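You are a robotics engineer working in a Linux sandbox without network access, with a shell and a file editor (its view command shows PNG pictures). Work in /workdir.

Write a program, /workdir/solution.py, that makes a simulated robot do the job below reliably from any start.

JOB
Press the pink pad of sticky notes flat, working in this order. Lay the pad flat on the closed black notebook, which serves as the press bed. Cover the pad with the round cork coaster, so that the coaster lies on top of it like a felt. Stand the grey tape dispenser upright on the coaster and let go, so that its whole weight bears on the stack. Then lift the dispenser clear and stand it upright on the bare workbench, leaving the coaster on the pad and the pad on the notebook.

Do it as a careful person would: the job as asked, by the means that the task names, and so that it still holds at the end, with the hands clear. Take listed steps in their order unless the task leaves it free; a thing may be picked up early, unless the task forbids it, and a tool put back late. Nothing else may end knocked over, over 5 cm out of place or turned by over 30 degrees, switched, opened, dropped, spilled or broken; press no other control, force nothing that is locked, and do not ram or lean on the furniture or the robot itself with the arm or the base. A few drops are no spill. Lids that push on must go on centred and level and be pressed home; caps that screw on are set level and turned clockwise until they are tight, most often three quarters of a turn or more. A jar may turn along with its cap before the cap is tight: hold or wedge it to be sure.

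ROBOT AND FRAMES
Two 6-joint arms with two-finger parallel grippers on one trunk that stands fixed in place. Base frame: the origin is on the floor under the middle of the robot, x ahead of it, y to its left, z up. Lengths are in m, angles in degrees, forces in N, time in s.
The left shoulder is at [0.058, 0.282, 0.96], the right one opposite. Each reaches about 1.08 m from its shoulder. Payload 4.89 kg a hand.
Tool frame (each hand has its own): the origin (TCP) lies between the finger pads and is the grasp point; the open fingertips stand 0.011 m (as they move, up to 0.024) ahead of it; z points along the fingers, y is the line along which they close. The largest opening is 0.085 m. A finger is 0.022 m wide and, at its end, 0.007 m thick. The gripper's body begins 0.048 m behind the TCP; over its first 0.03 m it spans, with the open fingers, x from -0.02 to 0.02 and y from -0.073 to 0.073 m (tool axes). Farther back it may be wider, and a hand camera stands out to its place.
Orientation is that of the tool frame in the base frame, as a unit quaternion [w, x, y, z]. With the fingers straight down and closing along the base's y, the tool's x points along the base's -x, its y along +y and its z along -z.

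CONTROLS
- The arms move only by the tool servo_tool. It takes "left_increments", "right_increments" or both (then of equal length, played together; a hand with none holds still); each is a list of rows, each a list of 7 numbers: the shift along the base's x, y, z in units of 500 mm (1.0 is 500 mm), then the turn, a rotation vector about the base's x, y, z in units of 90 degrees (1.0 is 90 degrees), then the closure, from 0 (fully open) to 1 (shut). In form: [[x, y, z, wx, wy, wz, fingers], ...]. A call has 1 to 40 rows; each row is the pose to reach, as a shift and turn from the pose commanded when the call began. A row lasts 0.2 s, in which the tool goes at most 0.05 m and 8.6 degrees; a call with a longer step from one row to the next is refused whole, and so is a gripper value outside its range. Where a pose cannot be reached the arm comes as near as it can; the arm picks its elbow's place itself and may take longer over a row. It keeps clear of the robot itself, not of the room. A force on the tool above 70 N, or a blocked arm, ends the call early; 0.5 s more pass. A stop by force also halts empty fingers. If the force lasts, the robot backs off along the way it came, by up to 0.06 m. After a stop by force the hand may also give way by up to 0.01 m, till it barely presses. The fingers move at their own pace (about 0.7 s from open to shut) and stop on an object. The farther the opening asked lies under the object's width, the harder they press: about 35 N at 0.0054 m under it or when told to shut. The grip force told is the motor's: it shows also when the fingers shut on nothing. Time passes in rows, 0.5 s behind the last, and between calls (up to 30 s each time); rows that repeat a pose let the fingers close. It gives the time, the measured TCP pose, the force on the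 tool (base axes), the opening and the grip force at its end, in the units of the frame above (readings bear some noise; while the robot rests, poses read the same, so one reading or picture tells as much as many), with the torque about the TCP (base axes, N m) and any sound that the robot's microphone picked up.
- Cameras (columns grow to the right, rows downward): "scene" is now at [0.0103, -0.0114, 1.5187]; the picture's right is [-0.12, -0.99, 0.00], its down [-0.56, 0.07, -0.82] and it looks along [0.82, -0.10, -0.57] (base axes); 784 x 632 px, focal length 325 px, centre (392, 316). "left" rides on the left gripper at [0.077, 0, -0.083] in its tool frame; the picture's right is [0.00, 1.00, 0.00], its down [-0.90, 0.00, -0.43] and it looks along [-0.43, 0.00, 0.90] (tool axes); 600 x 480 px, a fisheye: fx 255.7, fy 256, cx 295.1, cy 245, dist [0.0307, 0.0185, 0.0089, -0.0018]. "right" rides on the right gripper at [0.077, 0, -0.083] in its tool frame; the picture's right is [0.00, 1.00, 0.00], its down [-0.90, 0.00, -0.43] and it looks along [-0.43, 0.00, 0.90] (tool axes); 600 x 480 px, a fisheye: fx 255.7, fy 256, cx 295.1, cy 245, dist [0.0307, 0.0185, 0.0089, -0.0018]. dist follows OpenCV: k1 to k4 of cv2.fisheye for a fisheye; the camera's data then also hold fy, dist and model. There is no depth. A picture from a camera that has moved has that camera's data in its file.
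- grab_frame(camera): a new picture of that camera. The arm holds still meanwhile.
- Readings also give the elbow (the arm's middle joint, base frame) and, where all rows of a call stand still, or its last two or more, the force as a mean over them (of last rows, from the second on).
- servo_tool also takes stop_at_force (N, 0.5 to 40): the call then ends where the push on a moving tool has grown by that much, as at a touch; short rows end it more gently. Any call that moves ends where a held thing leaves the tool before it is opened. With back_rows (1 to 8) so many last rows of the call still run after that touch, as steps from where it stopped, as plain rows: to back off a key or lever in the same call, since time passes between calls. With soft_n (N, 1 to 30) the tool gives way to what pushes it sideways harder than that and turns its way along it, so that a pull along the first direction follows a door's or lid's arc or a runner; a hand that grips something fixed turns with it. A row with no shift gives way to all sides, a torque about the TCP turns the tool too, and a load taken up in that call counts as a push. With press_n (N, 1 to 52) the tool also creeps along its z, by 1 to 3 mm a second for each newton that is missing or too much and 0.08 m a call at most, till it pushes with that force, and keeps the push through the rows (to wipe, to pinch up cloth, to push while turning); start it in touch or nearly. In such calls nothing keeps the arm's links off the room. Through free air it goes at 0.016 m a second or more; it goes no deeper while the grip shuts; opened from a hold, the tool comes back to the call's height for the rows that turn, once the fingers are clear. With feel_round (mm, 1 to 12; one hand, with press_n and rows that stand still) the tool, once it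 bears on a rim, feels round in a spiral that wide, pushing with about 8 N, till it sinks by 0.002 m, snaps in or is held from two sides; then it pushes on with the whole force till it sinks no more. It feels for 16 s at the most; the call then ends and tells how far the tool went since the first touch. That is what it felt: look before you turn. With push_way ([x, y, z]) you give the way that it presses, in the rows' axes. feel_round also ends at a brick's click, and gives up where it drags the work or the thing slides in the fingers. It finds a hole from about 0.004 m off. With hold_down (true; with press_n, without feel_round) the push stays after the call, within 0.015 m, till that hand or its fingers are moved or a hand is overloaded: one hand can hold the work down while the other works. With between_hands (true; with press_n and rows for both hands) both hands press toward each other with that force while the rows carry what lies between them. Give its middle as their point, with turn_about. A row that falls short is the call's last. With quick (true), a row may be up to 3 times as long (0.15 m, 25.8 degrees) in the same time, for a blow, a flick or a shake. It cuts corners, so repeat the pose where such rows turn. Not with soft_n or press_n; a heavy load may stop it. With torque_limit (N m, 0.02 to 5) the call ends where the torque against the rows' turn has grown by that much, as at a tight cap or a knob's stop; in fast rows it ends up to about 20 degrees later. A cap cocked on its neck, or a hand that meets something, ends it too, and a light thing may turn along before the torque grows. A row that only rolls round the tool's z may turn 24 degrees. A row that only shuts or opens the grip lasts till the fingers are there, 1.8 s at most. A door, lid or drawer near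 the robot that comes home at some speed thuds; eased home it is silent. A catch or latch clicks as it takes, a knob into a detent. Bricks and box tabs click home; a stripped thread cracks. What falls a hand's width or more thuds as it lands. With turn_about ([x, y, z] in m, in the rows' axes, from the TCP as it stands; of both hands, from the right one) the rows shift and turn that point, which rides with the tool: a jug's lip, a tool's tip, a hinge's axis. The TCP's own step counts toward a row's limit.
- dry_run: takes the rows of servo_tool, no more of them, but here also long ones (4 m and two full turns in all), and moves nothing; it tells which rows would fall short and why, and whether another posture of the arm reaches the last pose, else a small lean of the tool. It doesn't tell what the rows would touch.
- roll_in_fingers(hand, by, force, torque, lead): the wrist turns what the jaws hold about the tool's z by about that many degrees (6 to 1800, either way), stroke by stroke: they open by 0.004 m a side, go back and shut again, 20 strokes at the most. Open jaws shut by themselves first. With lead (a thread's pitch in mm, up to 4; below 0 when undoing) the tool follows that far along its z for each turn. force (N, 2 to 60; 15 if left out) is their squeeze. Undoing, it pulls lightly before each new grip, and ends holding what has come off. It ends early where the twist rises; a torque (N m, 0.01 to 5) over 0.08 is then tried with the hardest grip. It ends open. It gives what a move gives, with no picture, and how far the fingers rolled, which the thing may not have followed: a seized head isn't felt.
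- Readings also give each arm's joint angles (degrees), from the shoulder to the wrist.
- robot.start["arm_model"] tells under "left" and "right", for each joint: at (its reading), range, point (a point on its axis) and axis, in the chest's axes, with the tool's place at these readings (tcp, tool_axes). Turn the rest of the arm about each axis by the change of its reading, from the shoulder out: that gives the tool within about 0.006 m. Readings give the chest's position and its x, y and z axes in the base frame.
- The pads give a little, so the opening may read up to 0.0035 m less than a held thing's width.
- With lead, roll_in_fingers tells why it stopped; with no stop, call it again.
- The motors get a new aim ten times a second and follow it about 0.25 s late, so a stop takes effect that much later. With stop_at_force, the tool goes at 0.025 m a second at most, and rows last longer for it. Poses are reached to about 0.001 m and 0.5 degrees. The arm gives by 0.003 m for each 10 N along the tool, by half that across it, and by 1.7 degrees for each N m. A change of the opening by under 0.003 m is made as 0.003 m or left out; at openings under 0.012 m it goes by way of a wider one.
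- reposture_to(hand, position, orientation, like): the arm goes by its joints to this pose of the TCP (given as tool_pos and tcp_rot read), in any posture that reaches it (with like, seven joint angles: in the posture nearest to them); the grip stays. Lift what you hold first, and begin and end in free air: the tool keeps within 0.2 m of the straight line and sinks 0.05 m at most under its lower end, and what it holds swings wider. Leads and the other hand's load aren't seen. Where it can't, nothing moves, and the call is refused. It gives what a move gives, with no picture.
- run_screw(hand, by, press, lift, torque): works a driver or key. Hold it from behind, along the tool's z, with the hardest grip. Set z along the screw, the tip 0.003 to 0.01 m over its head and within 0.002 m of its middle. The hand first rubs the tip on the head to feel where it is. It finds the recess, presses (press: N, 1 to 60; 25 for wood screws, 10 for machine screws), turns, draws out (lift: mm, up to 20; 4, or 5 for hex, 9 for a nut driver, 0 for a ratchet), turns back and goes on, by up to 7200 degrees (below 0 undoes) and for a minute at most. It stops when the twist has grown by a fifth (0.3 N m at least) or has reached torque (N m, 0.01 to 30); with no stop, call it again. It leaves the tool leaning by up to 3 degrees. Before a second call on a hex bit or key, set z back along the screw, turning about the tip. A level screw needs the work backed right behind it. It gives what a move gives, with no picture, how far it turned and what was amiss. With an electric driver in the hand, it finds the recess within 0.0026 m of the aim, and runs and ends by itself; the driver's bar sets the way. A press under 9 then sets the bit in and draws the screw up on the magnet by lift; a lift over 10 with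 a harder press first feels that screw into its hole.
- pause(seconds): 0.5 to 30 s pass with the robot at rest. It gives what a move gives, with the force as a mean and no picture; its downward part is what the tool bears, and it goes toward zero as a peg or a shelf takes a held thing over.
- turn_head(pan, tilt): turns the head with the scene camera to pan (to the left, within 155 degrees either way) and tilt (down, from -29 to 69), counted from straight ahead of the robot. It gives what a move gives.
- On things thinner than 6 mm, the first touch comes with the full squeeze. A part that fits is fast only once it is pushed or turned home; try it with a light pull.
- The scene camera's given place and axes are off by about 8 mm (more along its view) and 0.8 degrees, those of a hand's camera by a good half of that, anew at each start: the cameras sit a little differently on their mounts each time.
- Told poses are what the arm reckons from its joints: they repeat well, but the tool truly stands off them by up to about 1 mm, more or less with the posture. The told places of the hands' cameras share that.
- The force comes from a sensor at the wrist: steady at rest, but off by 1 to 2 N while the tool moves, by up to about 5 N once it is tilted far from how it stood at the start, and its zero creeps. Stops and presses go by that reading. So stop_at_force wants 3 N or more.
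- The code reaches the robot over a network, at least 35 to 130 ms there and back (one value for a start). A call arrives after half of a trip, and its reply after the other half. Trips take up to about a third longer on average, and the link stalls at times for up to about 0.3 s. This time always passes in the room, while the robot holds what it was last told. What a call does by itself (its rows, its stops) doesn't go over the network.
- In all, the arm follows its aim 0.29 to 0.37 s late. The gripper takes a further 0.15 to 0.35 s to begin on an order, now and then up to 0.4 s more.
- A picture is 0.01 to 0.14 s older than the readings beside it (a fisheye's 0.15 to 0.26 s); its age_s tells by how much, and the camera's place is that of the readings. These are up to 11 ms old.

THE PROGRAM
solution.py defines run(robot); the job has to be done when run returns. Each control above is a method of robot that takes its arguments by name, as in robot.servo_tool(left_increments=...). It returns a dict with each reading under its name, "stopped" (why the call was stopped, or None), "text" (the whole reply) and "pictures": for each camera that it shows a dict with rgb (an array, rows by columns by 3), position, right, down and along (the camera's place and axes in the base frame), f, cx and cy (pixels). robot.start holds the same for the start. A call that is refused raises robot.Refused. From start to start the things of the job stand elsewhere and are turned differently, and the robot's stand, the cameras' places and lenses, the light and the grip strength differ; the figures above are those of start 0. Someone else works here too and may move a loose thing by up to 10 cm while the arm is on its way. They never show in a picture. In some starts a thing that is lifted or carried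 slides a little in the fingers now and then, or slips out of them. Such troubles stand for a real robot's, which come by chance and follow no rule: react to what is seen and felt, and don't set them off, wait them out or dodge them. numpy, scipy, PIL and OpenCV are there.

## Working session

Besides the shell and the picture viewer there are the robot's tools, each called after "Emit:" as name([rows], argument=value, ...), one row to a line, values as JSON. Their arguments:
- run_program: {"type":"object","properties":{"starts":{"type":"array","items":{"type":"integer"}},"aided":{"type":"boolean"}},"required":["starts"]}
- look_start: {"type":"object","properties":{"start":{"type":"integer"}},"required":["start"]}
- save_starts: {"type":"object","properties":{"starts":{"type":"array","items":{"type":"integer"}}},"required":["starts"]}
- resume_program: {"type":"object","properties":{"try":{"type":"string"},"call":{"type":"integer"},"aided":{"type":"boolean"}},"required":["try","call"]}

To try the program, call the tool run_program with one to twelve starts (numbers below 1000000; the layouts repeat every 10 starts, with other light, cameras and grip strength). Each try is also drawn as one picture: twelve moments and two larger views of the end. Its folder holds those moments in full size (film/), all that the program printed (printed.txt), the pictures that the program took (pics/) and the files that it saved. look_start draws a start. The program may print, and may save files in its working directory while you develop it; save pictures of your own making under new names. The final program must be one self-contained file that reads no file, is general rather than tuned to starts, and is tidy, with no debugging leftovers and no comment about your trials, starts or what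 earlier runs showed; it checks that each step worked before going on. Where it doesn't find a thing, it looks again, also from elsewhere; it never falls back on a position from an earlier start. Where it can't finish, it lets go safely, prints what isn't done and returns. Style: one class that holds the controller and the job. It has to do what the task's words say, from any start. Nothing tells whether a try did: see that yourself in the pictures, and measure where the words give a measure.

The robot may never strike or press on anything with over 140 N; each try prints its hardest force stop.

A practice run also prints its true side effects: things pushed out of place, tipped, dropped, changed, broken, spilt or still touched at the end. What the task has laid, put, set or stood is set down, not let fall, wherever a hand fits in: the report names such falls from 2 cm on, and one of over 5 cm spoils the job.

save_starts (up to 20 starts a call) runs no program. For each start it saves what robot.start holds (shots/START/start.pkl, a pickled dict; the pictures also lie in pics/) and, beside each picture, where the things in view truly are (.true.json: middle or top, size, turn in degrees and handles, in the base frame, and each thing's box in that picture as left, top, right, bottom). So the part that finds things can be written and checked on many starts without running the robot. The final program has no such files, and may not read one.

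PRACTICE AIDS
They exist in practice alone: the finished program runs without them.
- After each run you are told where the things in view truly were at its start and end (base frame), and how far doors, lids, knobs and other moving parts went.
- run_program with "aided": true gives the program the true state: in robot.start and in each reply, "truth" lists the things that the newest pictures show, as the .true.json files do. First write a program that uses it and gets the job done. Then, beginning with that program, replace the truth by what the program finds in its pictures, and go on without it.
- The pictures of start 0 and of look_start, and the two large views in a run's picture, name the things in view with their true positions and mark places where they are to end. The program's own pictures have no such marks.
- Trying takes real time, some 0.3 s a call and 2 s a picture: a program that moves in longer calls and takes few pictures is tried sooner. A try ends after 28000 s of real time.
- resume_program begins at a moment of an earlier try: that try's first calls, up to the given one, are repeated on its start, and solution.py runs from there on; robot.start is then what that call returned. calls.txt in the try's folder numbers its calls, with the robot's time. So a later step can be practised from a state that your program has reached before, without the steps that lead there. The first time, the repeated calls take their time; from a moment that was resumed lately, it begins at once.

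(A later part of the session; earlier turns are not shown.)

```bash
cd /workdir; wc -l dev/job.py; sed -n 1,420p dev/job.py
```

```text
1056 dev/job.py
"""Press a pad of sticky notes flat between a notebook and a coaster, with a tape dispenser as the weight.

The things are found in the hand cameras' pictures by colour and outline. The pad and the dispenser are gripped
by one hand. The coaster is wider than the jaws, so both hands hold it by its rim between their four fingertips.
Lengths are in m, angles in degrees, forces in N. A place is (x, y, yaw) in the base frame.
"""
import itertools

import cv2
import numpy as np
from scipy.optimize import least_squares
from scipy.spatial.transform import Rotation

HANDS = ('left', 'right')
SIDE = {'left': 1, 'right': -1}
UP = np.array([0.0, 0.0, 1.0])

# The things in the order in which they are stacked: length, width, height.
SIZE = {'notebook': (0.155, 0.210, 0.013), 'pad': (0.076, 0.076, 0.010),
        'coaster': (0.100, 0.100, 0.006), 'dispenser': (0.150, 0.058, 0.072)}
# What is recognised of each (the notebook's cover, the dispenser's tape): length, width, lower and upper height.
MARK = {'notebook': (0.150, 0.210, 0.0, 0.013), 'pad': (0.076, 0.076, 0.0, 0.010),
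        'coaster': (0.100, 0.100, 0.0, 0.006), 'dispenser': (0.118, 0.019, 0.062, 0.062)}
# The radius that each takes up while it is carried, fingers included.
SWEEP = {'pad': 0.065, 'coaster': 0.085, 'dispenser': 0.09}

OPEN = 0.085            # widest opening of the jaws
FORK = 0.046            # opening with which two fingertips cradle the coaster's rim to hold it
PUSHER = 0.03           # the same to push it
RIM_GAP = 0.008         # play left round the rim while a fork comes and goes
SQUEEZE = 6.0           # force with which the two forks hold the coaster
TOUCH = 4.0             # force that counts as a touch
WAIST = 0.032           # height over the dispenser's underside at which it is gripped
CLEARANCE = 0.018       # height at which a thing is carried over what lies under it
LEG = 0.06              # distance that a thing is carried between two checks of the hold
TRAVEL = 0.15           # height over the bench at which an empty hand travels
ROUNDS = 33             # steps and checks that are tried before giving up
CELL = 0.004            # cell size of rectified pictures and of the map of the bench
MAP_CORNER, MAP_SHAPE = np.array([0.35, -0.9]), (210, 450)
# Pairs of places (left hand, right hand) from which the bench is searched; the first two pairs are always used.
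LOOKOUTS = [((0.78, 0.38, 0), (0.78, -0.40, 0)), ((0.78, 0.12, 0), (0.78, -0.14, 0)),
            ((0.66, 0.26, 0), (0.66, -0.26, 0)), ((0.80, 0.58, 30), (0.80, -0.60, -30)),
            ((0.86, 0.30, 70), (0.86, -0.30, -70)), ((0.72, 0.16, -70), (0.72, -0.16, 70))]


def ramp(x, low, high):
    return np.clip((x - low) / (high - low), 0, 1)


def axes_at(yaw):
    """Matrix whose rows are the x and y axes of a frame turned by yaw."""
    c, s = np.cos(np.radians(yaw)), np.sin(np.radians(yaw))
    return np.array([[c, s], [-s, c]])


def spin(yaw):
    return Rotation.from_euler('z', yaw, degrees=True)


def at_height(xy, z):
    xy = np.asarray(xy, float)
    return np.concatenate([xy, np.broadcast_to(z, xy.shape[:-1])[..., None]], -1)


def lattice(xs, ys):
    return np.stack(np.meshgrid(xs, ys, indexing='ij'), -1)


def wrap(angle, period):
    return (angle + period / 2) % period - period / 2


def apart(a, b):
    return float(np.linalg.norm(np.subtract(a[:2], b[:2])))


def fingertip(opening):
    """How far the fingertips stand ahead of the TCP: they swing forward as the jaws close."""
    return np.sqrt(0.05715 ** 2 - (0.0376 - (OPEN - opening) / 2) ** 2) - 0.032


def rim(opening):
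    """Distance from the coaster's middle to the TCP of a fork whose two fingertips touch its rim."""
    return 0.0102 + np.sqrt(SIZE['coaster'][0] ** 2 - opening ** 2) / 2


def fingers(xy, yaw, opening):
    """Points on the fingertips of hands at xy; the fingertips end within 6 mm of them."""
    across = opening / 2 + 0.005
    return np.asarray(xy)[..., None, :] + lattice((-0.007, 0.007), (-across, across)).reshape(-1, 2) @ axes_at(yaw)


def beyond(name, local, size):
    """Signed distance from a thing's outline to points given in its own frame."""
    if name == 'coaster':
        return np.linalg.norm(local, axis=-1) - size[0] / 2
    excess = abs(local) - np.array(size[:2]) / 2
    return np.linalg.norm(np.maximum(excess, 0), axis=-1) + np.minimum(excess.max(-1), 0)


def outline(name):
    """Points on the recognised outline of a thing, and their outward normals, in its own frame."""
    length, width = MARK[name][:2]
    if name == 'coaster':
        normals = np.array([axes_at(a)[0] for a in range(0, 360, 5)])
        return normals * length / 2, normals
    sides = [(axes_at(90 * k), t) for k in range(4) for t in np.linspace(-0.8, 0.8, 18)]
    return (np.array([(out + t * along) * (length / 2, width / 2) for (out, along), t in sides]),
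            np.array([out for (out, _), _ in sides]))


class PadPress:
    """The controller and the job. A step that goes wrong raises RuntimeError and is tried anew."""

    def __init__(self, robot):
        self.robot = robot
        self.reading = robot.start
        chest, chest_axes = np.array(robot.start['chest position']), np.array(robot.start['chest axes'])
        self.pivot = {h: chest + np.array(robot.start['arm_model'][h]['point'][0]) @ chest_axes for h in HANDS}
        self.opening = {h: OPEN for h in HANDS}
        self.mount = {h: np.zeros(6) for h in HANDS}    # correction of each camera's place and axes
        self.calibrated = set()
        self.wood = {}                                  # the bench's colour in each camera
        self.bench = None                               # height of the bench top
        self.bare = np.zeros(MAP_SHAPE, np.float32)
        self.steepest = np.zeros(MAP_SHAPE, np.float32)
        self.place = {}                                 # where each thing is
        self.foot = {}                                  # the height of its underside
        self.held = None                                # (name, hands) of what is being held
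        self.taken_from = None                          # where that was picked up
        self.rest_force = None                          # the hands' force readings before they clasp the coaster
        self.tape_at_grip = None                        # how wide the tape looked as the dispenser was gripped
        self.dispenser_home = None
        self.surveyed = self.checked = self.pressed = self.stood_aside = False

    # ------------------------------------------------------------------ moving

    def position(self, hand):
        return np.array(self.reading[hand + '_tool_pos'])

    def orientation(self, hand):
        w, x, y, z = self.reading[hand + '_tcp_rot']
        return Rotation.from_quat([x, y, z, w])

    def yaw(self, hand):
        across = self.orientation(hand).apply([0, 1, 0])
        return np.degrees(np.arctan2(-across[0], across[1]))

    def bearing(self, hand, xy):
        """Direction from the arm's pivot to xy; the wrist's range is centred on this yaw."""
        way = np.asarray(xy)[..., :2] - self.pivot[hand][:2]
        return np.degrees(np.arctan2(way[..., 1], way[..., 0]))

    def slack(self, hand, xy, z):
        """Reach to spare with the fingers pointing down at this point, short of a nearly straight elbow."""
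        radius = np.linalg.norm(np.asarray(xy)[..., :2] - self.pivot[hand][:2], axis=-1)
        outward = np.sqrt(np.maximum(radius ** 2 - 0.134 ** 2, 0)) - 0.1
        return 0.803 - np.hypot(outward, z + 0.242 - self.pivot[hand][2])

    def play(self, paths, **options):
        """Run each hand's list of (shift, turn) from its present pose. Tells whether the motion was stopped."""
        count = len(next(iter(paths.values())))
        turning = any(turn.magnitude() > 2.5 for path in paths.values() for _, turn in path)
        batch = 18 if turning else 40
        for first in range(0, count, batch):
            rows = {}
            for hand, path in paths.items():
                done, turned = path[first - 1] if first else (np.zeros(3), Rotation.identity())
                closure = 1 - self.opening[hand] / OPEN
                rows[hand + '_increments'] = [
                    np.r_[(shift - done) / 0.5, (turn * turned.inv()).as_rotvec(degrees=True) / 90, closure].tolist()
                    for shift, turn in path[first:first + batch]]
            self.reading = self.robot.servo_tool(**rows, **options)
            if self.reading['stopped']:
                return True
        return False

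    def shift(self, shifts, step, **options):
        """Shift the hands without turning them. Tells whether the motion was stopped."""
        count = max(1, int(np.ceil(max(np.linalg.norm(s) for s in shifts.values()) / step)))
        return self.play({hand: [(s * k / count, Rotation.identity()) for k in range(1, count + 1)]
                          for hand, s in shifts.items()}, **options)

    def move(self, goals, step=0.04):
        """Take each hand straight to its (point, yaw), fingers down, and let it settle."""
        ways = {h: (point - self.position(h), yaw - self.yaw(h)) for h, (point, yaw) in goals.items()}
        count = 1 + int(max(max(np.linalg.norm(s) / step, abs(a) / 7.5) for s, a in ways.values()))
        paths = {}
        for hand, (way, angle) in ways.items():
            upright = Rotation.from_euler('ZY', [self.yaw(hand), 180], degrees=True)
            righting = (upright * self.orientation(hand).inv()).as_rotvec()
            paths[hand] = [(way * t, spin(angle * t) * Rotation.from_rotvec(righting * t))
                           for t in np.minimum(np.arange(1, count + 3) / count, 1)]
        if self.play(paths) or any(np.linalg.norm(self.position(h) - goals[h][0]) > 0.006 for h in goals):
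            raise RuntimeError('a hand did not get to its place')

    def rise(self, hands, height):
        """Lift the hands that are lower than height straight up, as far as they reach."""
        lifts = {}
        for hand in hands:
            here = self.position(hand)
            goal = height
            while goal > here[2] and self.slack(hand, here, goal) < -0.008:
                goal -= 0.005
            if goal > here[2] + 0.004:
                lifts[hand] = UP * (goal - here[2])
        if lifts:
            self.shift(lifts, 0.025)

    def within_reach(self, hand, xy, z):
        """The point at height z that is nearest to xy and within the hand's reach."""
        xy = np.array(xy[:2], float)
        while self.slack(hand, xy, z) < 0:
            xy -= 0.003 * axes_at(self.bearing(hand, xy))[0]
        return at_height(xy, z)

    def travel(self, goals, opening=OPEN):
        """Take empty hands over everything on the bench to their (point, yaw); an idle hand keeps out of the way."""
        height = self.bench + TRAVEL
        self.rise(HANDS, height)
        over = {h: (self.within_reach(h, point, max(point[2], height)), yaw) for h, (point, yaw) in goals.items()}
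        for hand in HANDS:
            self.opening[hand] = opening if hand in goals else OPEN
            parking = np.array([0.5, 0.5 * SIDE[hand], height + 0.07])
            if hand not in goals and apart(self.position(hand), parking) > 0.02:
                self.move({hand: (parking, 0)})
        self.move(over)
        if any(np.linalg.norm(over[h][0] - goals[h][0]) > 0.002 for h in goals):
            self.move(goals, 0.025)

    def lower(self, hands, depth, force=TOUCH, step=0.003):
        """Go down gently by depth at the most. Tells whether something was touched."""
        return self.shift({hand: -UP * depth for hand in hands}, step, stop_at_force=force)

    def wait(self, hands, rows=3):
        self.play({hand: [(np.zeros(3), Rotation.identity())] * rows for hand in hands})

    def set_opening(self, hands, opening):
        self.opening.update({hand: opening for hand in hands})
        self.wait(hands, 4)

    # ------------------------------------------------------------------ seeing

    def camera(self, view, mount=None):
        mount = self.mount[view['hand']] if mount is None else mount
        return view['position'] + mount[:3] @ view['axes'], Rotation.from_rotvec(mount[3:]).as_matrix() @ view['axes']

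    def project(self, view, points):
        origin, axes = self.camera(view)
        local = (points - origin) @ axes.T
        radius = np.hypot(local[..., 0], local[..., 1]) + 1e-9
        angle = np.arctan2(radius, local[..., 2])
        scale = angle * np.polyval([*view['dist'][::-1], 1], angle ** 2) / radius
        return local[..., :2] * scale[..., None] * (view['f'], view['fy']) + (view['cx'], view['cy'])

    def sample(self, view, layers, points):
        pixels = self.project(view, points).astype(np.float32)
        return [cv2.remap(view[layer], pixels, None, cv2.INTER_LINEAR) for layer in layers]

    def unhidden(self, view):
        """Mask of the pixels that lie within the lens's circle and show no gripper."""
        rows, columns = np.indices(view['rgb'].shape[:2])
        mask = (np.hypot(columns - view['cx'], rows - view['cy']) < 0.48 * columns.shape[1]).astype(np.uint8)
        for hand in HANDS:
            opening = min(self.reading[hand + '_width'], OPEN)
            gap, end = opening / 2, fingertip(opening)
            boxes = [((-0.021, 0.021), (y - 0.015, y + 0.015), (-0.08, -0.047)) for y in np.linspace(-0.06, 0.06, 5)]
            for s in (-1, 1):
                boxes += [((-0.014, 0.014), (s * (gap - 0.004), s * (gap + 0.014)), (end - 0.04, end + 0.004)),
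                          ((-0.02, 0.02), (s * (gap - 0.008), s * (gap + 0.034)), (-0.05, end - 0.034))]
            for box in boxes:
                corners = self.position(hand) + self.orientation(hand).apply(list(itertools.product(*box)))
                if ((corners - view['position']) @ view['axes'][2]).min() > 0:
                    cv2.fillConvexPoly(mask, cv2.convexHull(self.project(view, corners).astype(np.int32)), 0)
        return mask.astype(np.float32)

    def classify(self, view):
        """Add a layer for each thing and for bare wood, telling how well each pixel's colour fits it.

        Colours are taken relative to the bench's own, along axes that shadows hardly change.
        """
        blur = 1.0 if self.bench is None else np.clip(0.28 / (view['position'][2] - self.bench), 1.0, 2.0)
        log = np.log(cv2.GaussianBlur(view['rgb'].astype(np.float32) + 4, (0, 0), blur))
        colour = log @ np.array([(1, -1.55, 0.55), (0, -1, 1), (0, 1, 0)], np.float32).T
        wood = self.wood.get(view['hand'])
        wooden = (view['valid'] > 0) & (abs(colour[..., 1] + 0.56) < 0.23)
        wooden &= abs(colour[..., 0] + 0.06) < 0.15 if wood is None else abs(colour[..., 0] - wood[0]) < 0.04
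        if wooden.mean() > 0.04:
            wood = np.median(colour[wooden & (colour[..., 2] >= np.median(colour[wooden, 2]))], axis=0)
        if wood is None:
            raise RuntimeError('the workbench is not in view')
        self.wood.setdefault(view['hand'], wood)
        red, pale, light = np.moveaxis(colour - wood, -1, 0)
        lit = ramp(light, -2.0, -1.6)
        tan = ramp(pale, 0.22, 0.12) * lit
        tape = ramp(red, -0.01, -0.05) * ramp(red, -0.22, -0.16) * tan
        glint = ramp(light, 0.1, 0.2) * ramp(pale, 0.02, 0.06) * ramp(cv2.blur(tape, (61, 61)), 0.01, 0.04)
        dark = np.maximum(ramp(pale, 0.08, 0.2) * ramp(light, 0.2, -0.1), ramp(light, -1.3, -1.6))
        view.update(
            pad=ramp(red, 0.12, 0.32) * ramp(pale, 0.0, 0.1) * ramp(red - 0.55 * pale, -0.05, 0.05) * lit,
            coaster=ramp(red, 0.02, 0.07) * ramp(red, 0.26, 0.18) * tan,
            dispenser=np.maximum(tape, glint),
            notebook=dark * ramp(pale, 0.7, 0.55) * (1 - ramp(abs(red), 0.15, 0.25) * lit),
            bare=(ramp(red, -0.08, -0.05) * ramp(red, 0.2, 0.14) * ramp(pale - 0.12 * light, 0.19, 0.13)
                  * ramp(light, -1.6, -1.3)))

    def look(self, hand):
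        picture = self.robot.grab_frame(camera=hand)['pictures'][hand]
        view = dict(picture, hand=hand, axes=np.array([picture[k] for k in ('right', 'down', 'along')]))
        view['valid'] = self.unhidden(view)
        self.classify(view)
        if self.bench is not None and self.held is None and self.position(hand)[2] > self.bench + TRAVEL:
            self.map_bench(view)
        return view

    def match(self, view, name, foot, near, radius):
        """Slide a template of the thing over the rectified picture: the best score, and its place."""
        length, width, _, top = MARK[name]
        border = 0.014
        half = int((np.hypot(length, width) / 2 + border) / CELL) + 1
        steps = np.arange(-half - int(radius / CELL), half + int(radius / CELL) + 1) * CELL
        points = at_height(near[:2] + lattice(steps, steps), foot + top)
        colour, valid, pink, bare = self.sample(view, (name, 'valid', 'pad', 'bare'), points)
        valid = valid * (self.steepness(view, points) > 0.45) * self.uncovered(name, points[..., :2])
        least_seen = 0.5 if self.uncovered(name, near[:2]) else 0.2 if name == 'pad' else 0.4
        contrast = 1 - colour
        if name == 'notebook':
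            valid, contrast = valid * (pink < 0.5) * self.mapped(self.bench_top(), points[..., :2]), bare
        patch = lattice(*[np.arange(-half, half + 1) * CELL] * 2)
        best_score, best_place = -1.0, None
        for yaw in range(0, {'coaster': 1, 'pad': 90}.get(name, 180), 6):
            outside = beyond(name, patch @ axes_at(yaw).T, MARK[name])
            score = 1.0
            for region, wanted in ((outside < -0.002, colour), ((outside > 0.004) & (outside < border), contrast)):
                kernel = (region / region.sum()).astype(np.float32)
                seen = cv2.matchTemplate(valid, kernel, cv2.TM_CCORR)
                share = cv2.matchTemplate(wanted * valid, kernel, cv2.TM_CCORR) / np.maximum(seen, least_seen)
                score = score * (share if wanted is colour else ramp(share, 0.3, 1.0))
            i, j = np.unravel_index(score.argmax(), score.shape)
            if score[i, j] > best_score:
                best_score, best_place = float(score[i, j]), np.array([*points[i + half, j + half, :2], yaw])
        return best_score, best_place

    def steepness(self, view, points):
        """Cosine of the angle between the vertical and the line of sight."""
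        sight = view['position'] - points
        return sight[..., 2] / np.linalg.norm(sight, axis=-1)

    def trace(self, view, name, foot, place, span):
        """Find the thing's edge within span of its expected outline, as rays in the camera's frame."""
        points, normals = outline(name)
        origin, axes = self.camera(view)
        xy, outward = place[:2] + points @ axes_at(place[2]), normals @ axes_at(place[2])
        facing = ((origin[:2] - xy) * outward).sum(1) > 0
        z = foot + np.where(facing, MARK[name][2], MARK[name][3])
        steps = np.linspace(-span, span, 61)
        probes = at_height(xy[:, None] + outward[:, None] * steps[:, None], z[:, None])
        colour, valid = self.sample(view, (name, 'valid'), probes)
        valid = valid * self.uncovered(name, probes[..., :2])
        last = np.cumsum(colour - 0.5, 1).argmax(1)
        agreement = np.where(np.arange(len(steps)) <= last[:, None], colour, 1 - colour).mean(1)
        clear = (valid.min(1) > 0.99) & (last > 5) & (last < len(steps) - 7) & (agreement > 0.7)
        hits = probes[np.arange(len(last)), last][clear]
        return dict(view=view, rays=(hits - origin) @ axes.T, z=z[clear], points=points[clear], normals=normals[clear])

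    def misfit(self, edge, place, mount=None):
        """How far each traced edge point lies outside the outline of the thing at this place."""
        origin, axes = self.camera(edge['view'], mount)
        rays = edge['rays'] @ axes
        xy = origin[:2] + rays[:, :2] * ((edge['z'] - origin[2]) / rays[:, 2])[:, None]
        return (((xy - place[:2]) @ axes_at(place[2]).T - edge['points']) * edge['normals']).sum(1)

    def locate(self, view, name, near, radius, foot=None):
        """The thing's score, place, foot height and edge in a view, or None if it does not show there."""
        assumed = self.foot.get(name, self.bench) if foot is None else foot
        score, place = self.match(view, name, assumed, near, radius)
        if score < 0.5:
            return None
        if foot is None and abs(self.support(name, place) - assumed) > 0.003:
            return self.locate(view, name, place, 0.04, self.support(name, place))
        for span in (0.02, 0.01) if name == 'notebook' else (0.012, 0.007):
            edge = self.trace(view, name, assumed, place, span)
            place = least_squares(lambda p, e, p0: np.r_[self.misfit(e, p) / 0.001, (p - p0) / (0.01, 0.01, 10)],
                                  place, args=(edge, place), loss='soft_l1', x_scale=(0.001, 0.001, 1)).x
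        if (abs(self.misfit(edge, place)) < 0.005).sum() < 12:
            return None
        return dict(score=score, place=place, foot=assumed, edge=edge)

    def recognise(self, view, name, radius=0.16):
        """Update the thing's place from a view. Gives how far it lies from where it was thought to be."""
        sighting = self.locate(view, name, self.place[name], radius)
        if sighting is None:
            return np.inf
        distance = apart(sighting['place'], self.place[name])
        self.place[name], self.foot[name] = sighting['place'], sighting['foot']
        return distance

    def confirm(self, hand, name, tolerance, must_show=True):
        """Make sure, from where the hand is, that a thing still lies where it was measured."""
        view = self.look(hand)
        here, around = (self.match(view, name, self.foot[name], self.place[name], r)[0] for r in (tolerance, 0.16))
        if around > max(here + 0.2, 0.5) or must_show and here < 0.3:
            raise RuntimeError(f'the {name} has been moved')

    def look_over(self, hand, xy, yaw=None, height=0.17, offset=0.05):
        """A view from above xy, with the TCP that high over the bench and that far past xy."""
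        yaw = self.bearing(hand, xy) if yaw is None else yaw
        self.travel({hand: (self.within_reach(hand, xy[:2] + offset * axes_at(yaw)[0], self.bench + height), yaw)})
        return self.look(hand)

    def find(self, hand, name):
        """Measure a thing's place from straight above, unless it is covered. If it is gone, search the bench."""
        for attempt in range(3):
            yaw = self.bearing(hand, self.place[name]) + 60 * (attempt == 1)
            distance = self.recognise(self.look_over(hand, self.place[name], yaw, 0.19, 0.06), name)
            if distance < 0.03 or distance == np.inf and not self.uncovered(name, self.place[name][:2]):
                return
            if distance == np.inf and attempt:
                break
        self.survey([name])
```

```bash
cd /workdir; sed -n 420,760p dev/job.py
```

```text
        self.survey([name])
        raise RuntimeError(f'the {name} was not where it had been seen')

    def survey(self, names):
        """Look the bench over with both hands until all the named things have been seen."""
        height = min(self.position(h)[2] for h in HANDS) + 0.03 if self.bench is None else self.bench + 0.23
        views, best = [], {}
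        for count, pair in enumerate(LOOKOUTS):
            self.rise(HANDS, height - 0.05)
            self.opening = {h: OPEN for h in HANDS}
            self.move({h: (self.within_reach(h, p, height), p[2]) for h, p in zip(HANDS, pair)})
            views += [self.look(hand) for hand in HANDS]
            if count == 0:
                continue
            if self.bench is None:
                self.measure_bench(views)
            for name, view in itertools.product(names, views):
                sighting = self.locate(view, name, view['position'], 0.36)
                if sighting:
                    steepness = self.steepness(view, at_height(sighting['place'][:2], self.bench))
                    merit = sighting['score'] * np.sqrt(steepness)
                    if merit > best.get(name, 0.58):
                        best[name], self.place[name], self.foot[name] = merit, sighting['place'], sighting['foot']
            views = []
            if len(best) == len(names):
                return
        raise RuntimeError('not found: ' + ', '.join(name for name in names if name not in best))

    def measure_bench(self, views):
        """Estimate the bench's height as that at which the views agree best."""
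        xy = lattice(np.arange(0.6, 1.05, 0.006), np.arange(-0.5, 0.5, 0.006))

        def agreement(z):
            layers = [self.sample(view, ('bare', 'valid'), at_height(xy, z)) for view in views]
            pairs = np.hstack([np.array([a, b])[:, (seen_a > 0.5) & (seen_b > 0.5)]
                               for (a, seen_a), (b, seen_b) in itertools.combinations(layers, 2)])
            return np.nan_to_num(np.corrcoef(pairs)[0, 1]) if pairs.shape[1] > 1000 else 0.0

        self.bench = float(max(views[0]['position'][2] - np.arange(0.2, 0.55, 0.005), key=agreement))
        for view in views:
            self.map_bench(view)

    def calibrate(self, hand):
        """Find how the camera truly sits on the hand from three views of the pad with the wrist turned."""
        if hand in self.calibrated:
            return
        if not self.calibrated:
            self.touch_bench(hand)
        sightings = []
        for turn, height, offset in ((-85, 0.16, 0.0), (0, 0.19, 0.07), (85, 0.13, 0.03)):
            pad = self.place['pad']
            view = self.look_over(hand, pad, self.bearing(hand, pad) + turn, height, offset)
            sighting = self.locate(view, 'pad', pad, 0.16)
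            if sighting is None:
                self.find(hand, 'pad')
                raise RuntimeError('the pad was hidden')
            self.place['pad'], self.foot['pad'] = sighting['place'], sighting['foot']
            sightings.append(sighting)
        pad = self.place['pad']

        def errors(p):
            turns = [90 * round((s['place'][2] - pad[2]) / 90) for s in sightings]
            misfits = [self.misfit(s['edge'], p[6:9] + turn * UP, p[:6]) - blur
                       for s, turn, blur in zip(sightings, turns, p[9:])]
            return np.r_[np.concatenate(misfits) / 0.002, p[:3] / 0.004, p[3:6] / 0.007, p[9:] / 0.0005]

        fit = least_squares(errors, np.r_[np.zeros(6), pad, np.zeros(3)], loss='soft_l1',
                            x_scale=[0.001] * 8 + [1] + [0.001] * 3)
        if np.percentile(abs(fit.fun), 80) > 0.5 or np.linalg.norm(fit.x[:2]) > 0.02:
            raise RuntimeError('the views of the pad disagree')
        self.mount[hand], self.place['pad'] = fit.x[:6], fit.x[6:9]
        self.calibrated.add(hand)

    # ------------------------------------------------------------------ what lies where

    def top(self, name):
        return self.foot[name] + SIZE[name][2]

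    def distance_to(self, name, xy):
        place = self.place[name]
        return beyond(name, (xy - place[:2]) @ axes_at(place[2]).T, SIZE[name])

    def beneath(self, name):
        """The things that can lie under the named one."""
        return [other for other in itertools.takewhile(lambda other: other != name, SIZE) if other in self.place]

    def support(self, name, xy):
        """The height of what a thing rests on with its middle at xy."""
        return max([self.top(other) for other in self.beneath(name) if self.distance_to(other, xy[:2]) < 0],
                   default=self.bench)

    def prop(self, name):
        """What a thing leans on, if something higher than its support lies well under it; else None."""
        return max([other for other in self.beneath(name) if self.top(other) > self.foot[name] + 0.002
                    and self.distance_to(other, self.place[name][:2]) < SIZE[name][1] / 2 - 0.012],
                   key=self.top, default=None)

    def uncovered(self, name, xy):
        """Whether the named thing would show at xy, with none of the other things on top of it."""
        return np.all([self.distance_to(other, xy) > 0.004 for other in self.place if name in self.beneath(other)],
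                      axis=0)

    def map_points(self):
        return MAP_CORNER + lattice(np.arange(MAP_SHAPE[0]), np.arange(MAP_SHAPE[1])) * CELL

    def map_bench(self, view):
        """Note where the view shows bare wood, unless a steeper view told of that spot before."""
        points = at_height(self.map_points(), self.bench)
        bare, valid = self.sample(view, ('bare', 'valid'), points)
        steep = self.steepness(view, points)
        better = (valid > 0.99) & (steep > np.minimum(self.steepest, 0.75))
        self.bare[better], self.steepest[better] = bare[better], steep[better]

    @staticmethod
    def mapped(layer, xy):
        cells = np.clip(np.rint((xy - MAP_CORNER) / CELL).astype(int), 0, np.subtract(MAP_SHAPE, 1))
        return layer[cells[..., 0], cells[..., 1]]

    def bench_top(self):
        """Map of the bench top: the convex hull of the wide stretches of bare wood."""
        wide = cv2.morphologyEx((self.bare > 0.8).astype(np.uint8), cv2.MORPH_OPEN, np.ones((7, 7), np.uint8))
        _, labels, stats, _ = cv2.connectedComponentsWithStats(wide)
        areas = stats[:, cv2.CC_STAT_AREA] * (np.arange(len(stats)) > 0)
        large = (areas > 0.15 * areas.max())[labels].astype(np.uint8)
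        return cv2.fillConvexPoly(large, cv2.convexHull(cv2.findNonZero(large)), 1) if large.any() else large

    def room_for(self, name, overhang=False, foot=None):
        """A function that gives how far points level with the named thing are from everything else.

        The bench's front edge is a limit too, unless overhang is allowed.
        """
        foot = self.foot.get(name, self.bench) if foot is None else foot
        others = [other for other in self.place if other != name and self.top(other) > foot + 0.002]
        free, bench = cv2.medianBlur((self.bare > 0.5).astype(np.uint8), 3), self.bench_top()
        for known in self.place:
            free[self.distance_to(known, self.map_points()) < 0.01] = 1
        free *= bench
        if overhang:
            free[(np.cumsum(bench, axis=0) < 0.024 / CELL) & bench.any(axis=0)] = 1
        field = CELL * (cv2.distanceTransform(free, cv2.DIST_L2, 5) - cv2.distanceTransform(1 - free, cv2.DIST_L2, 5))

        def room(xy):
            clutter = self.mapped(field, xy) - CELL / 2 if foot < self.bench + 0.002 else np.ones(xy.shape[:-1])
            return np.min([clutter] + [self.distance_to(other, xy) for other in others], axis=0)

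        return room

    def hand_margin(self, hand, room, xy, yaw, opening):
        """The least of what a hand at bench level has to spare: round its fingers, round its body, and in reach."""
        body = lattice((-0.02, 0.02), np.linspace(-1, 1, 7) * min(opening / 2 + 0.044, 0.073)).reshape(-1, 2)
        return np.min([room(fingers(xy, yaw, opening)).min(-1) - 0.006,
                       self.distance_to('dispenser', xy[..., None, :] + body @ axes_at(yaw)).min(-1) - 0.003,
                       self.slack(hand, xy, self.bench + 0.07),
                       0.002 * (150 - abs(yaw - self.bearing(hand, xy)))], axis=0)

    def handier(self, *places):
        """The hand that reaches all these places best; of two that reach well, one whose camera is calibrated."""
        def merit(hand):
            slack = min(self.slack(hand, p, self.bench + 0.1) for p in places)
            return slack + (slack > 0.03 and hand in self.calibrated)

        return max(HANDS, key=merit)

    # ------------------------------------------------------------------ handling

    def touch_bench(self, hand):
        """Measure the bench's height by touching a bare spot with the shut fingers, and see that it was bare."""
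        xy = self.map_points().reshape(-1, 2)
        merit = (np.minimum(self.room_for(None)(xy), 0.07) + np.minimum(self.slack(hand, xy, self.bench + TRAVEL), 0)
                 - 0.05 * np.linalg.norm(xy - self.place['pad'][:2], axis=1))
        spot = xy[merit.argmax()]
        self.travel({hand: (at_height(spot, self.bench + 0.06), self.bearing(hand, spot))}, 0.02)
        touched = self.lower([hand], 0.08, step=0.004)
        self.shift({hand: UP * 0.004}, 0.004)
        if not (touched and self.lower([hand], 0.04, step=0.0015)):
            raise RuntimeError('the bench was not felt')
        error = self.position(hand)[2] - fingertip(0.02) - self.bench
        self.look_over(hand, spot)
        if self.room_for(None)(spot) < 0.025:
            raise RuntimeError('something lay where the bench was felt')
        self.bench += error
        self.foot = {name: foot + error for name, foot in self.foot.items()}

    def holds(self):
        """Tells whether the thing is still held. The hold on the coaster is renewed, since any stop slackens it."""
        name, hands = self.held
        if name == 'coaster':
            return self.tighten(SQUEEZE - 1.5, SQUEEZE + 4)
        width, force = self.reading[hands[0] + '_width'], self.reading[hands[0] + '_grasp_force']
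        return abs(width - SIZE[name][1]) < 0.005 and force > 4

    def grasp(self, hand, name, yaw, along, height, opening, leeway):
        """Grip a thing that far along its middle line, with the TCP that high over its underside.

        If the fingers touch something no more than leeway short of that depth, they grip there.
        """
        def grip_point(z):
            return at_height(self.place[name][:2] + along * axes_at(yaw)[0], z)

        hover, depth = self.top(name) + 0.03 + leeway / 2, self.foot[name] + height
        self.travel({hand: (grip_point(hover), yaw)})
        before = self.place[name]
        moved = self.recognise(self.look(hand), name)
        twist = wrap(self.place[name][2] - before[2], 90 if name == 'pad' else 180)
        if moved > 0.02 or abs(twist) > 8:
            raise RuntimeError(f'the {name} has been moved')
        self.move({hand: (grip_point(hover), yaw + twist)})
        if self.lower([hand], hover - depth, step=0.004):
            if self.position(hand)[2] > depth + leeway:
                raise RuntimeError(f'a finger met something beside the {name}')
            self.shift({hand: UP * (fingertip(opening) - fingertip(OPEN))}, 0.004)
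        self.set_opening([hand], opening)
        self.held, self.taken_from = (name, [hand]), self.place[name].copy()
        if not self.holds():
            self.calibrated.clear()
            raise RuntimeError(f'the jaws missed the {name}')

    def carry(self, goal, turn=0.0):
        """Carry the held thing to goal, turning it, in short legs. A few legs may be cut short and made up for."""
        name = self.held[0]
        goal = np.array([*goal[:2], self.place[name][2] + turn])
        for _ in range(4 + int(apart(goal, self.place[name]) / LEG)):
            legs = 1 + int(apart(goal, self.place[name]) / LEG)
            arrived = self.carry_leg((goal - self.place[name]) / legs) and legs == 1
            if name == 'dispenser':
                self.mind_slide(may_regrip=not arrived)
            if arrived:
                return
        raise RuntimeError(f'the {name} could not be carried')

    def carry_leg(self, leg):
        """Take the held thing clear over what lies along a leg (x, y, turn). Tells whether it got to the end."""
        name = self.held[0]
        way = self.place[name][:2] + np.linspace(0, 1, 7)[:, None] * leg[:2]
        under = [self.top(other) for other in self.place
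                 if other != name and self.distance_to(other, way).min() < SWEEP[name]]
        climb = max(under, default=self.bench) + CLEARANCE - self.foot[name]
        if climb > 0.002:
            return self.glide(np.zeros(2), climb, 0.0) and self.glide(leg[:2], 0.0, leg[2])
        return self.glide(leg[:2], climb, leg[2])

    def glide(self, way, climb, turn):
        """Shift, lift and turn the held thing, and check the hold. Tells whether the motion ran to its end."""
        name, hands = self.held
        count = 1 + int(max(np.linalg.norm(way) / 0.012, climb / 0.006, abs(turn) / 4))
        before, yaw = {h: self.position(h) for h in hands}, self.yaw(hands[0])
        arms = {h: before[h][:2] - self.place[name][:2] for h in hands}
        stopped = self.play({h: [(at_height(way * t + arms[h] @ axes_at(turn * t) - arms[h], climb * t), spin(turn * t))
                                 for t in np.arange(1, count + 1) / count] for h in hands})
        held, turned = self.holds(), self.yaw(hands[0]) - yaw
        middle = np.mean([self.position(h)[:2] - arms[h] @ axes_at(turned) for h in hands], axis=0)
        self.place[name] = np.array([*middle, self.place[name][2] + turned])
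        self.foot[name] += np.mean([self.position(h)[2] - before[h][2] for h in hands])
        if not held:
            raise RuntimeError(f'the {name} slipped out')
        return not stopped

    def set_down(self):
        """Lower the held thing until it rests, and let go of it. A touch that comes too early is tried again."""
        name, hands = self.held
        rest, force = self.support(name, self.place[name]), TOUCH + 2 * (name == 'dispenser')
        for _ in range(5):
            before = self.position(hands[0])[2]
            touched = self.lower(hands, max(self.foot[name] - rest, 0) + 0.008, force, 0.002)
            sunk = before - self.position(hands[0])[2]
            self.foot[name] -= sunk
            if touched and (self.foot[name] < rest + 0.004 or sunk < 0.002) or not self.holds():
                break
        self.let_go()

    def let_go(self):
        name, hands = self.held
        if name == 'coaster':
            self.spread(RIM_GAP + 0.002)
        else:
            self.set_opening(hands, OPEN)
        self.held, self.foot[name] = None, self.support(name, self.place[name])
        self.rise(hands, self.bench + TRAVEL)

    def recover(self):
        """Take what is still held back to where it was picked up, put it down there, and get the hands clear."""
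        if self.held and self.holds():
            self.attempt(lambda: self.carry(self.taken_from), 'take it back')
        if self.held and self.holds():
            self.set_down()
        elif self.held:
            self.let_go()
        if self.bench is not None:
            self.rise(HANDS, self.bench + TRAVEL)

    # ------------------------------------------------------------------ the pad

    def press_spot(self):
        """The spot on the notebook that is nearest to its middle and within the reach of both hands."""
        notebook = self.place['notebook']
        local = lattice(np.linspace(-0.025, 0.025, 11), np.linspace(-0.055, 0.055, 23)).reshape(-1, 2)
        xy = notebook[:2] + local @ axes_at(notebook[2])
        slack = np.min([self.slack(hand, xy, self.bench + TRAVEL) for hand in HANDS], axis=0)
        return xy[(np.minimum(slack, 0.005) - 0.1 * np.linalg.norm(local, axis=1)).argmax()]

    def take_pad(self, hand):
        """Grip the pad by the two sides, and at the place along them, where the fingers have the most room."""
        pad, room, prop = self.place['pad'], self.room_for('pad', overhang=True), self.prop('pad')
        straight = self.bearing(hand, pad)

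        def margin(yaw, along):
            return self.hand_margin(hand, room, pad[:2] + along * axes_at(yaw)[0], yaw, OPEN)

        def merit(grip):
            return min(margin(*grip), 0.012) - 0.3 * abs(grip[1]) - 2e-5 * abs(grip[0] - straight)

        yaws = straight + wrap(pad[2] - straight, 90) + np.array([-90, 0, 90])
        yaw, along = max(itertools.product(yaws, (0, -0.01, 0.01, -0.02, 0.02)), key=merit)
        if prop and margin(yaw, along) < 0:
            yaw, along = max(itertools.product(yaws, [0]), key=merit)
        opening = SIZE['pad'][1] - 0.003
        leeway = self.top(prop) - self.foot['pad'] if prop else 0.0
        self.grasp(hand, 'pad', yaw, along, fingertip(opening) + 0.001, opening, leeway)

    def lay_pad(self):
        hand = self.handier(self.place['pad'], self.press_spot())
        self.calibrate(hand)
        self.find(hand, 'notebook')
        self.find(hand, 'pad')
        self.take_pad(hand)
        spot = self.press_spot()
        turn = wrap(self.place['notebook'][2] - self.yaw(hand), 90)
        if abs(self.yaw(hand) + turn - self.bearing(hand, spot)) > 135:
            turn -= 90 * np.sign(self.yaw(hand))
        self.carry(spot, turn)
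        self.confirm(hand, 'notebook', 0.012)
        self.set_down()

    # ------------------------------------------------------------------ the coaster

    @staticmethod
    def forks(centre, angle, gap):
        """Each hand's (xy, yaw) that far off the rim, cameras outward, on a line turned by angle from y."""
        return {h: (centre + SIDE[h] * (rim(FORK) + gap) * axes_at(angle)[1], angle - 90 * SIDE[h]) for h in HANDS}

    def hold_margin(self, room, centres):
```

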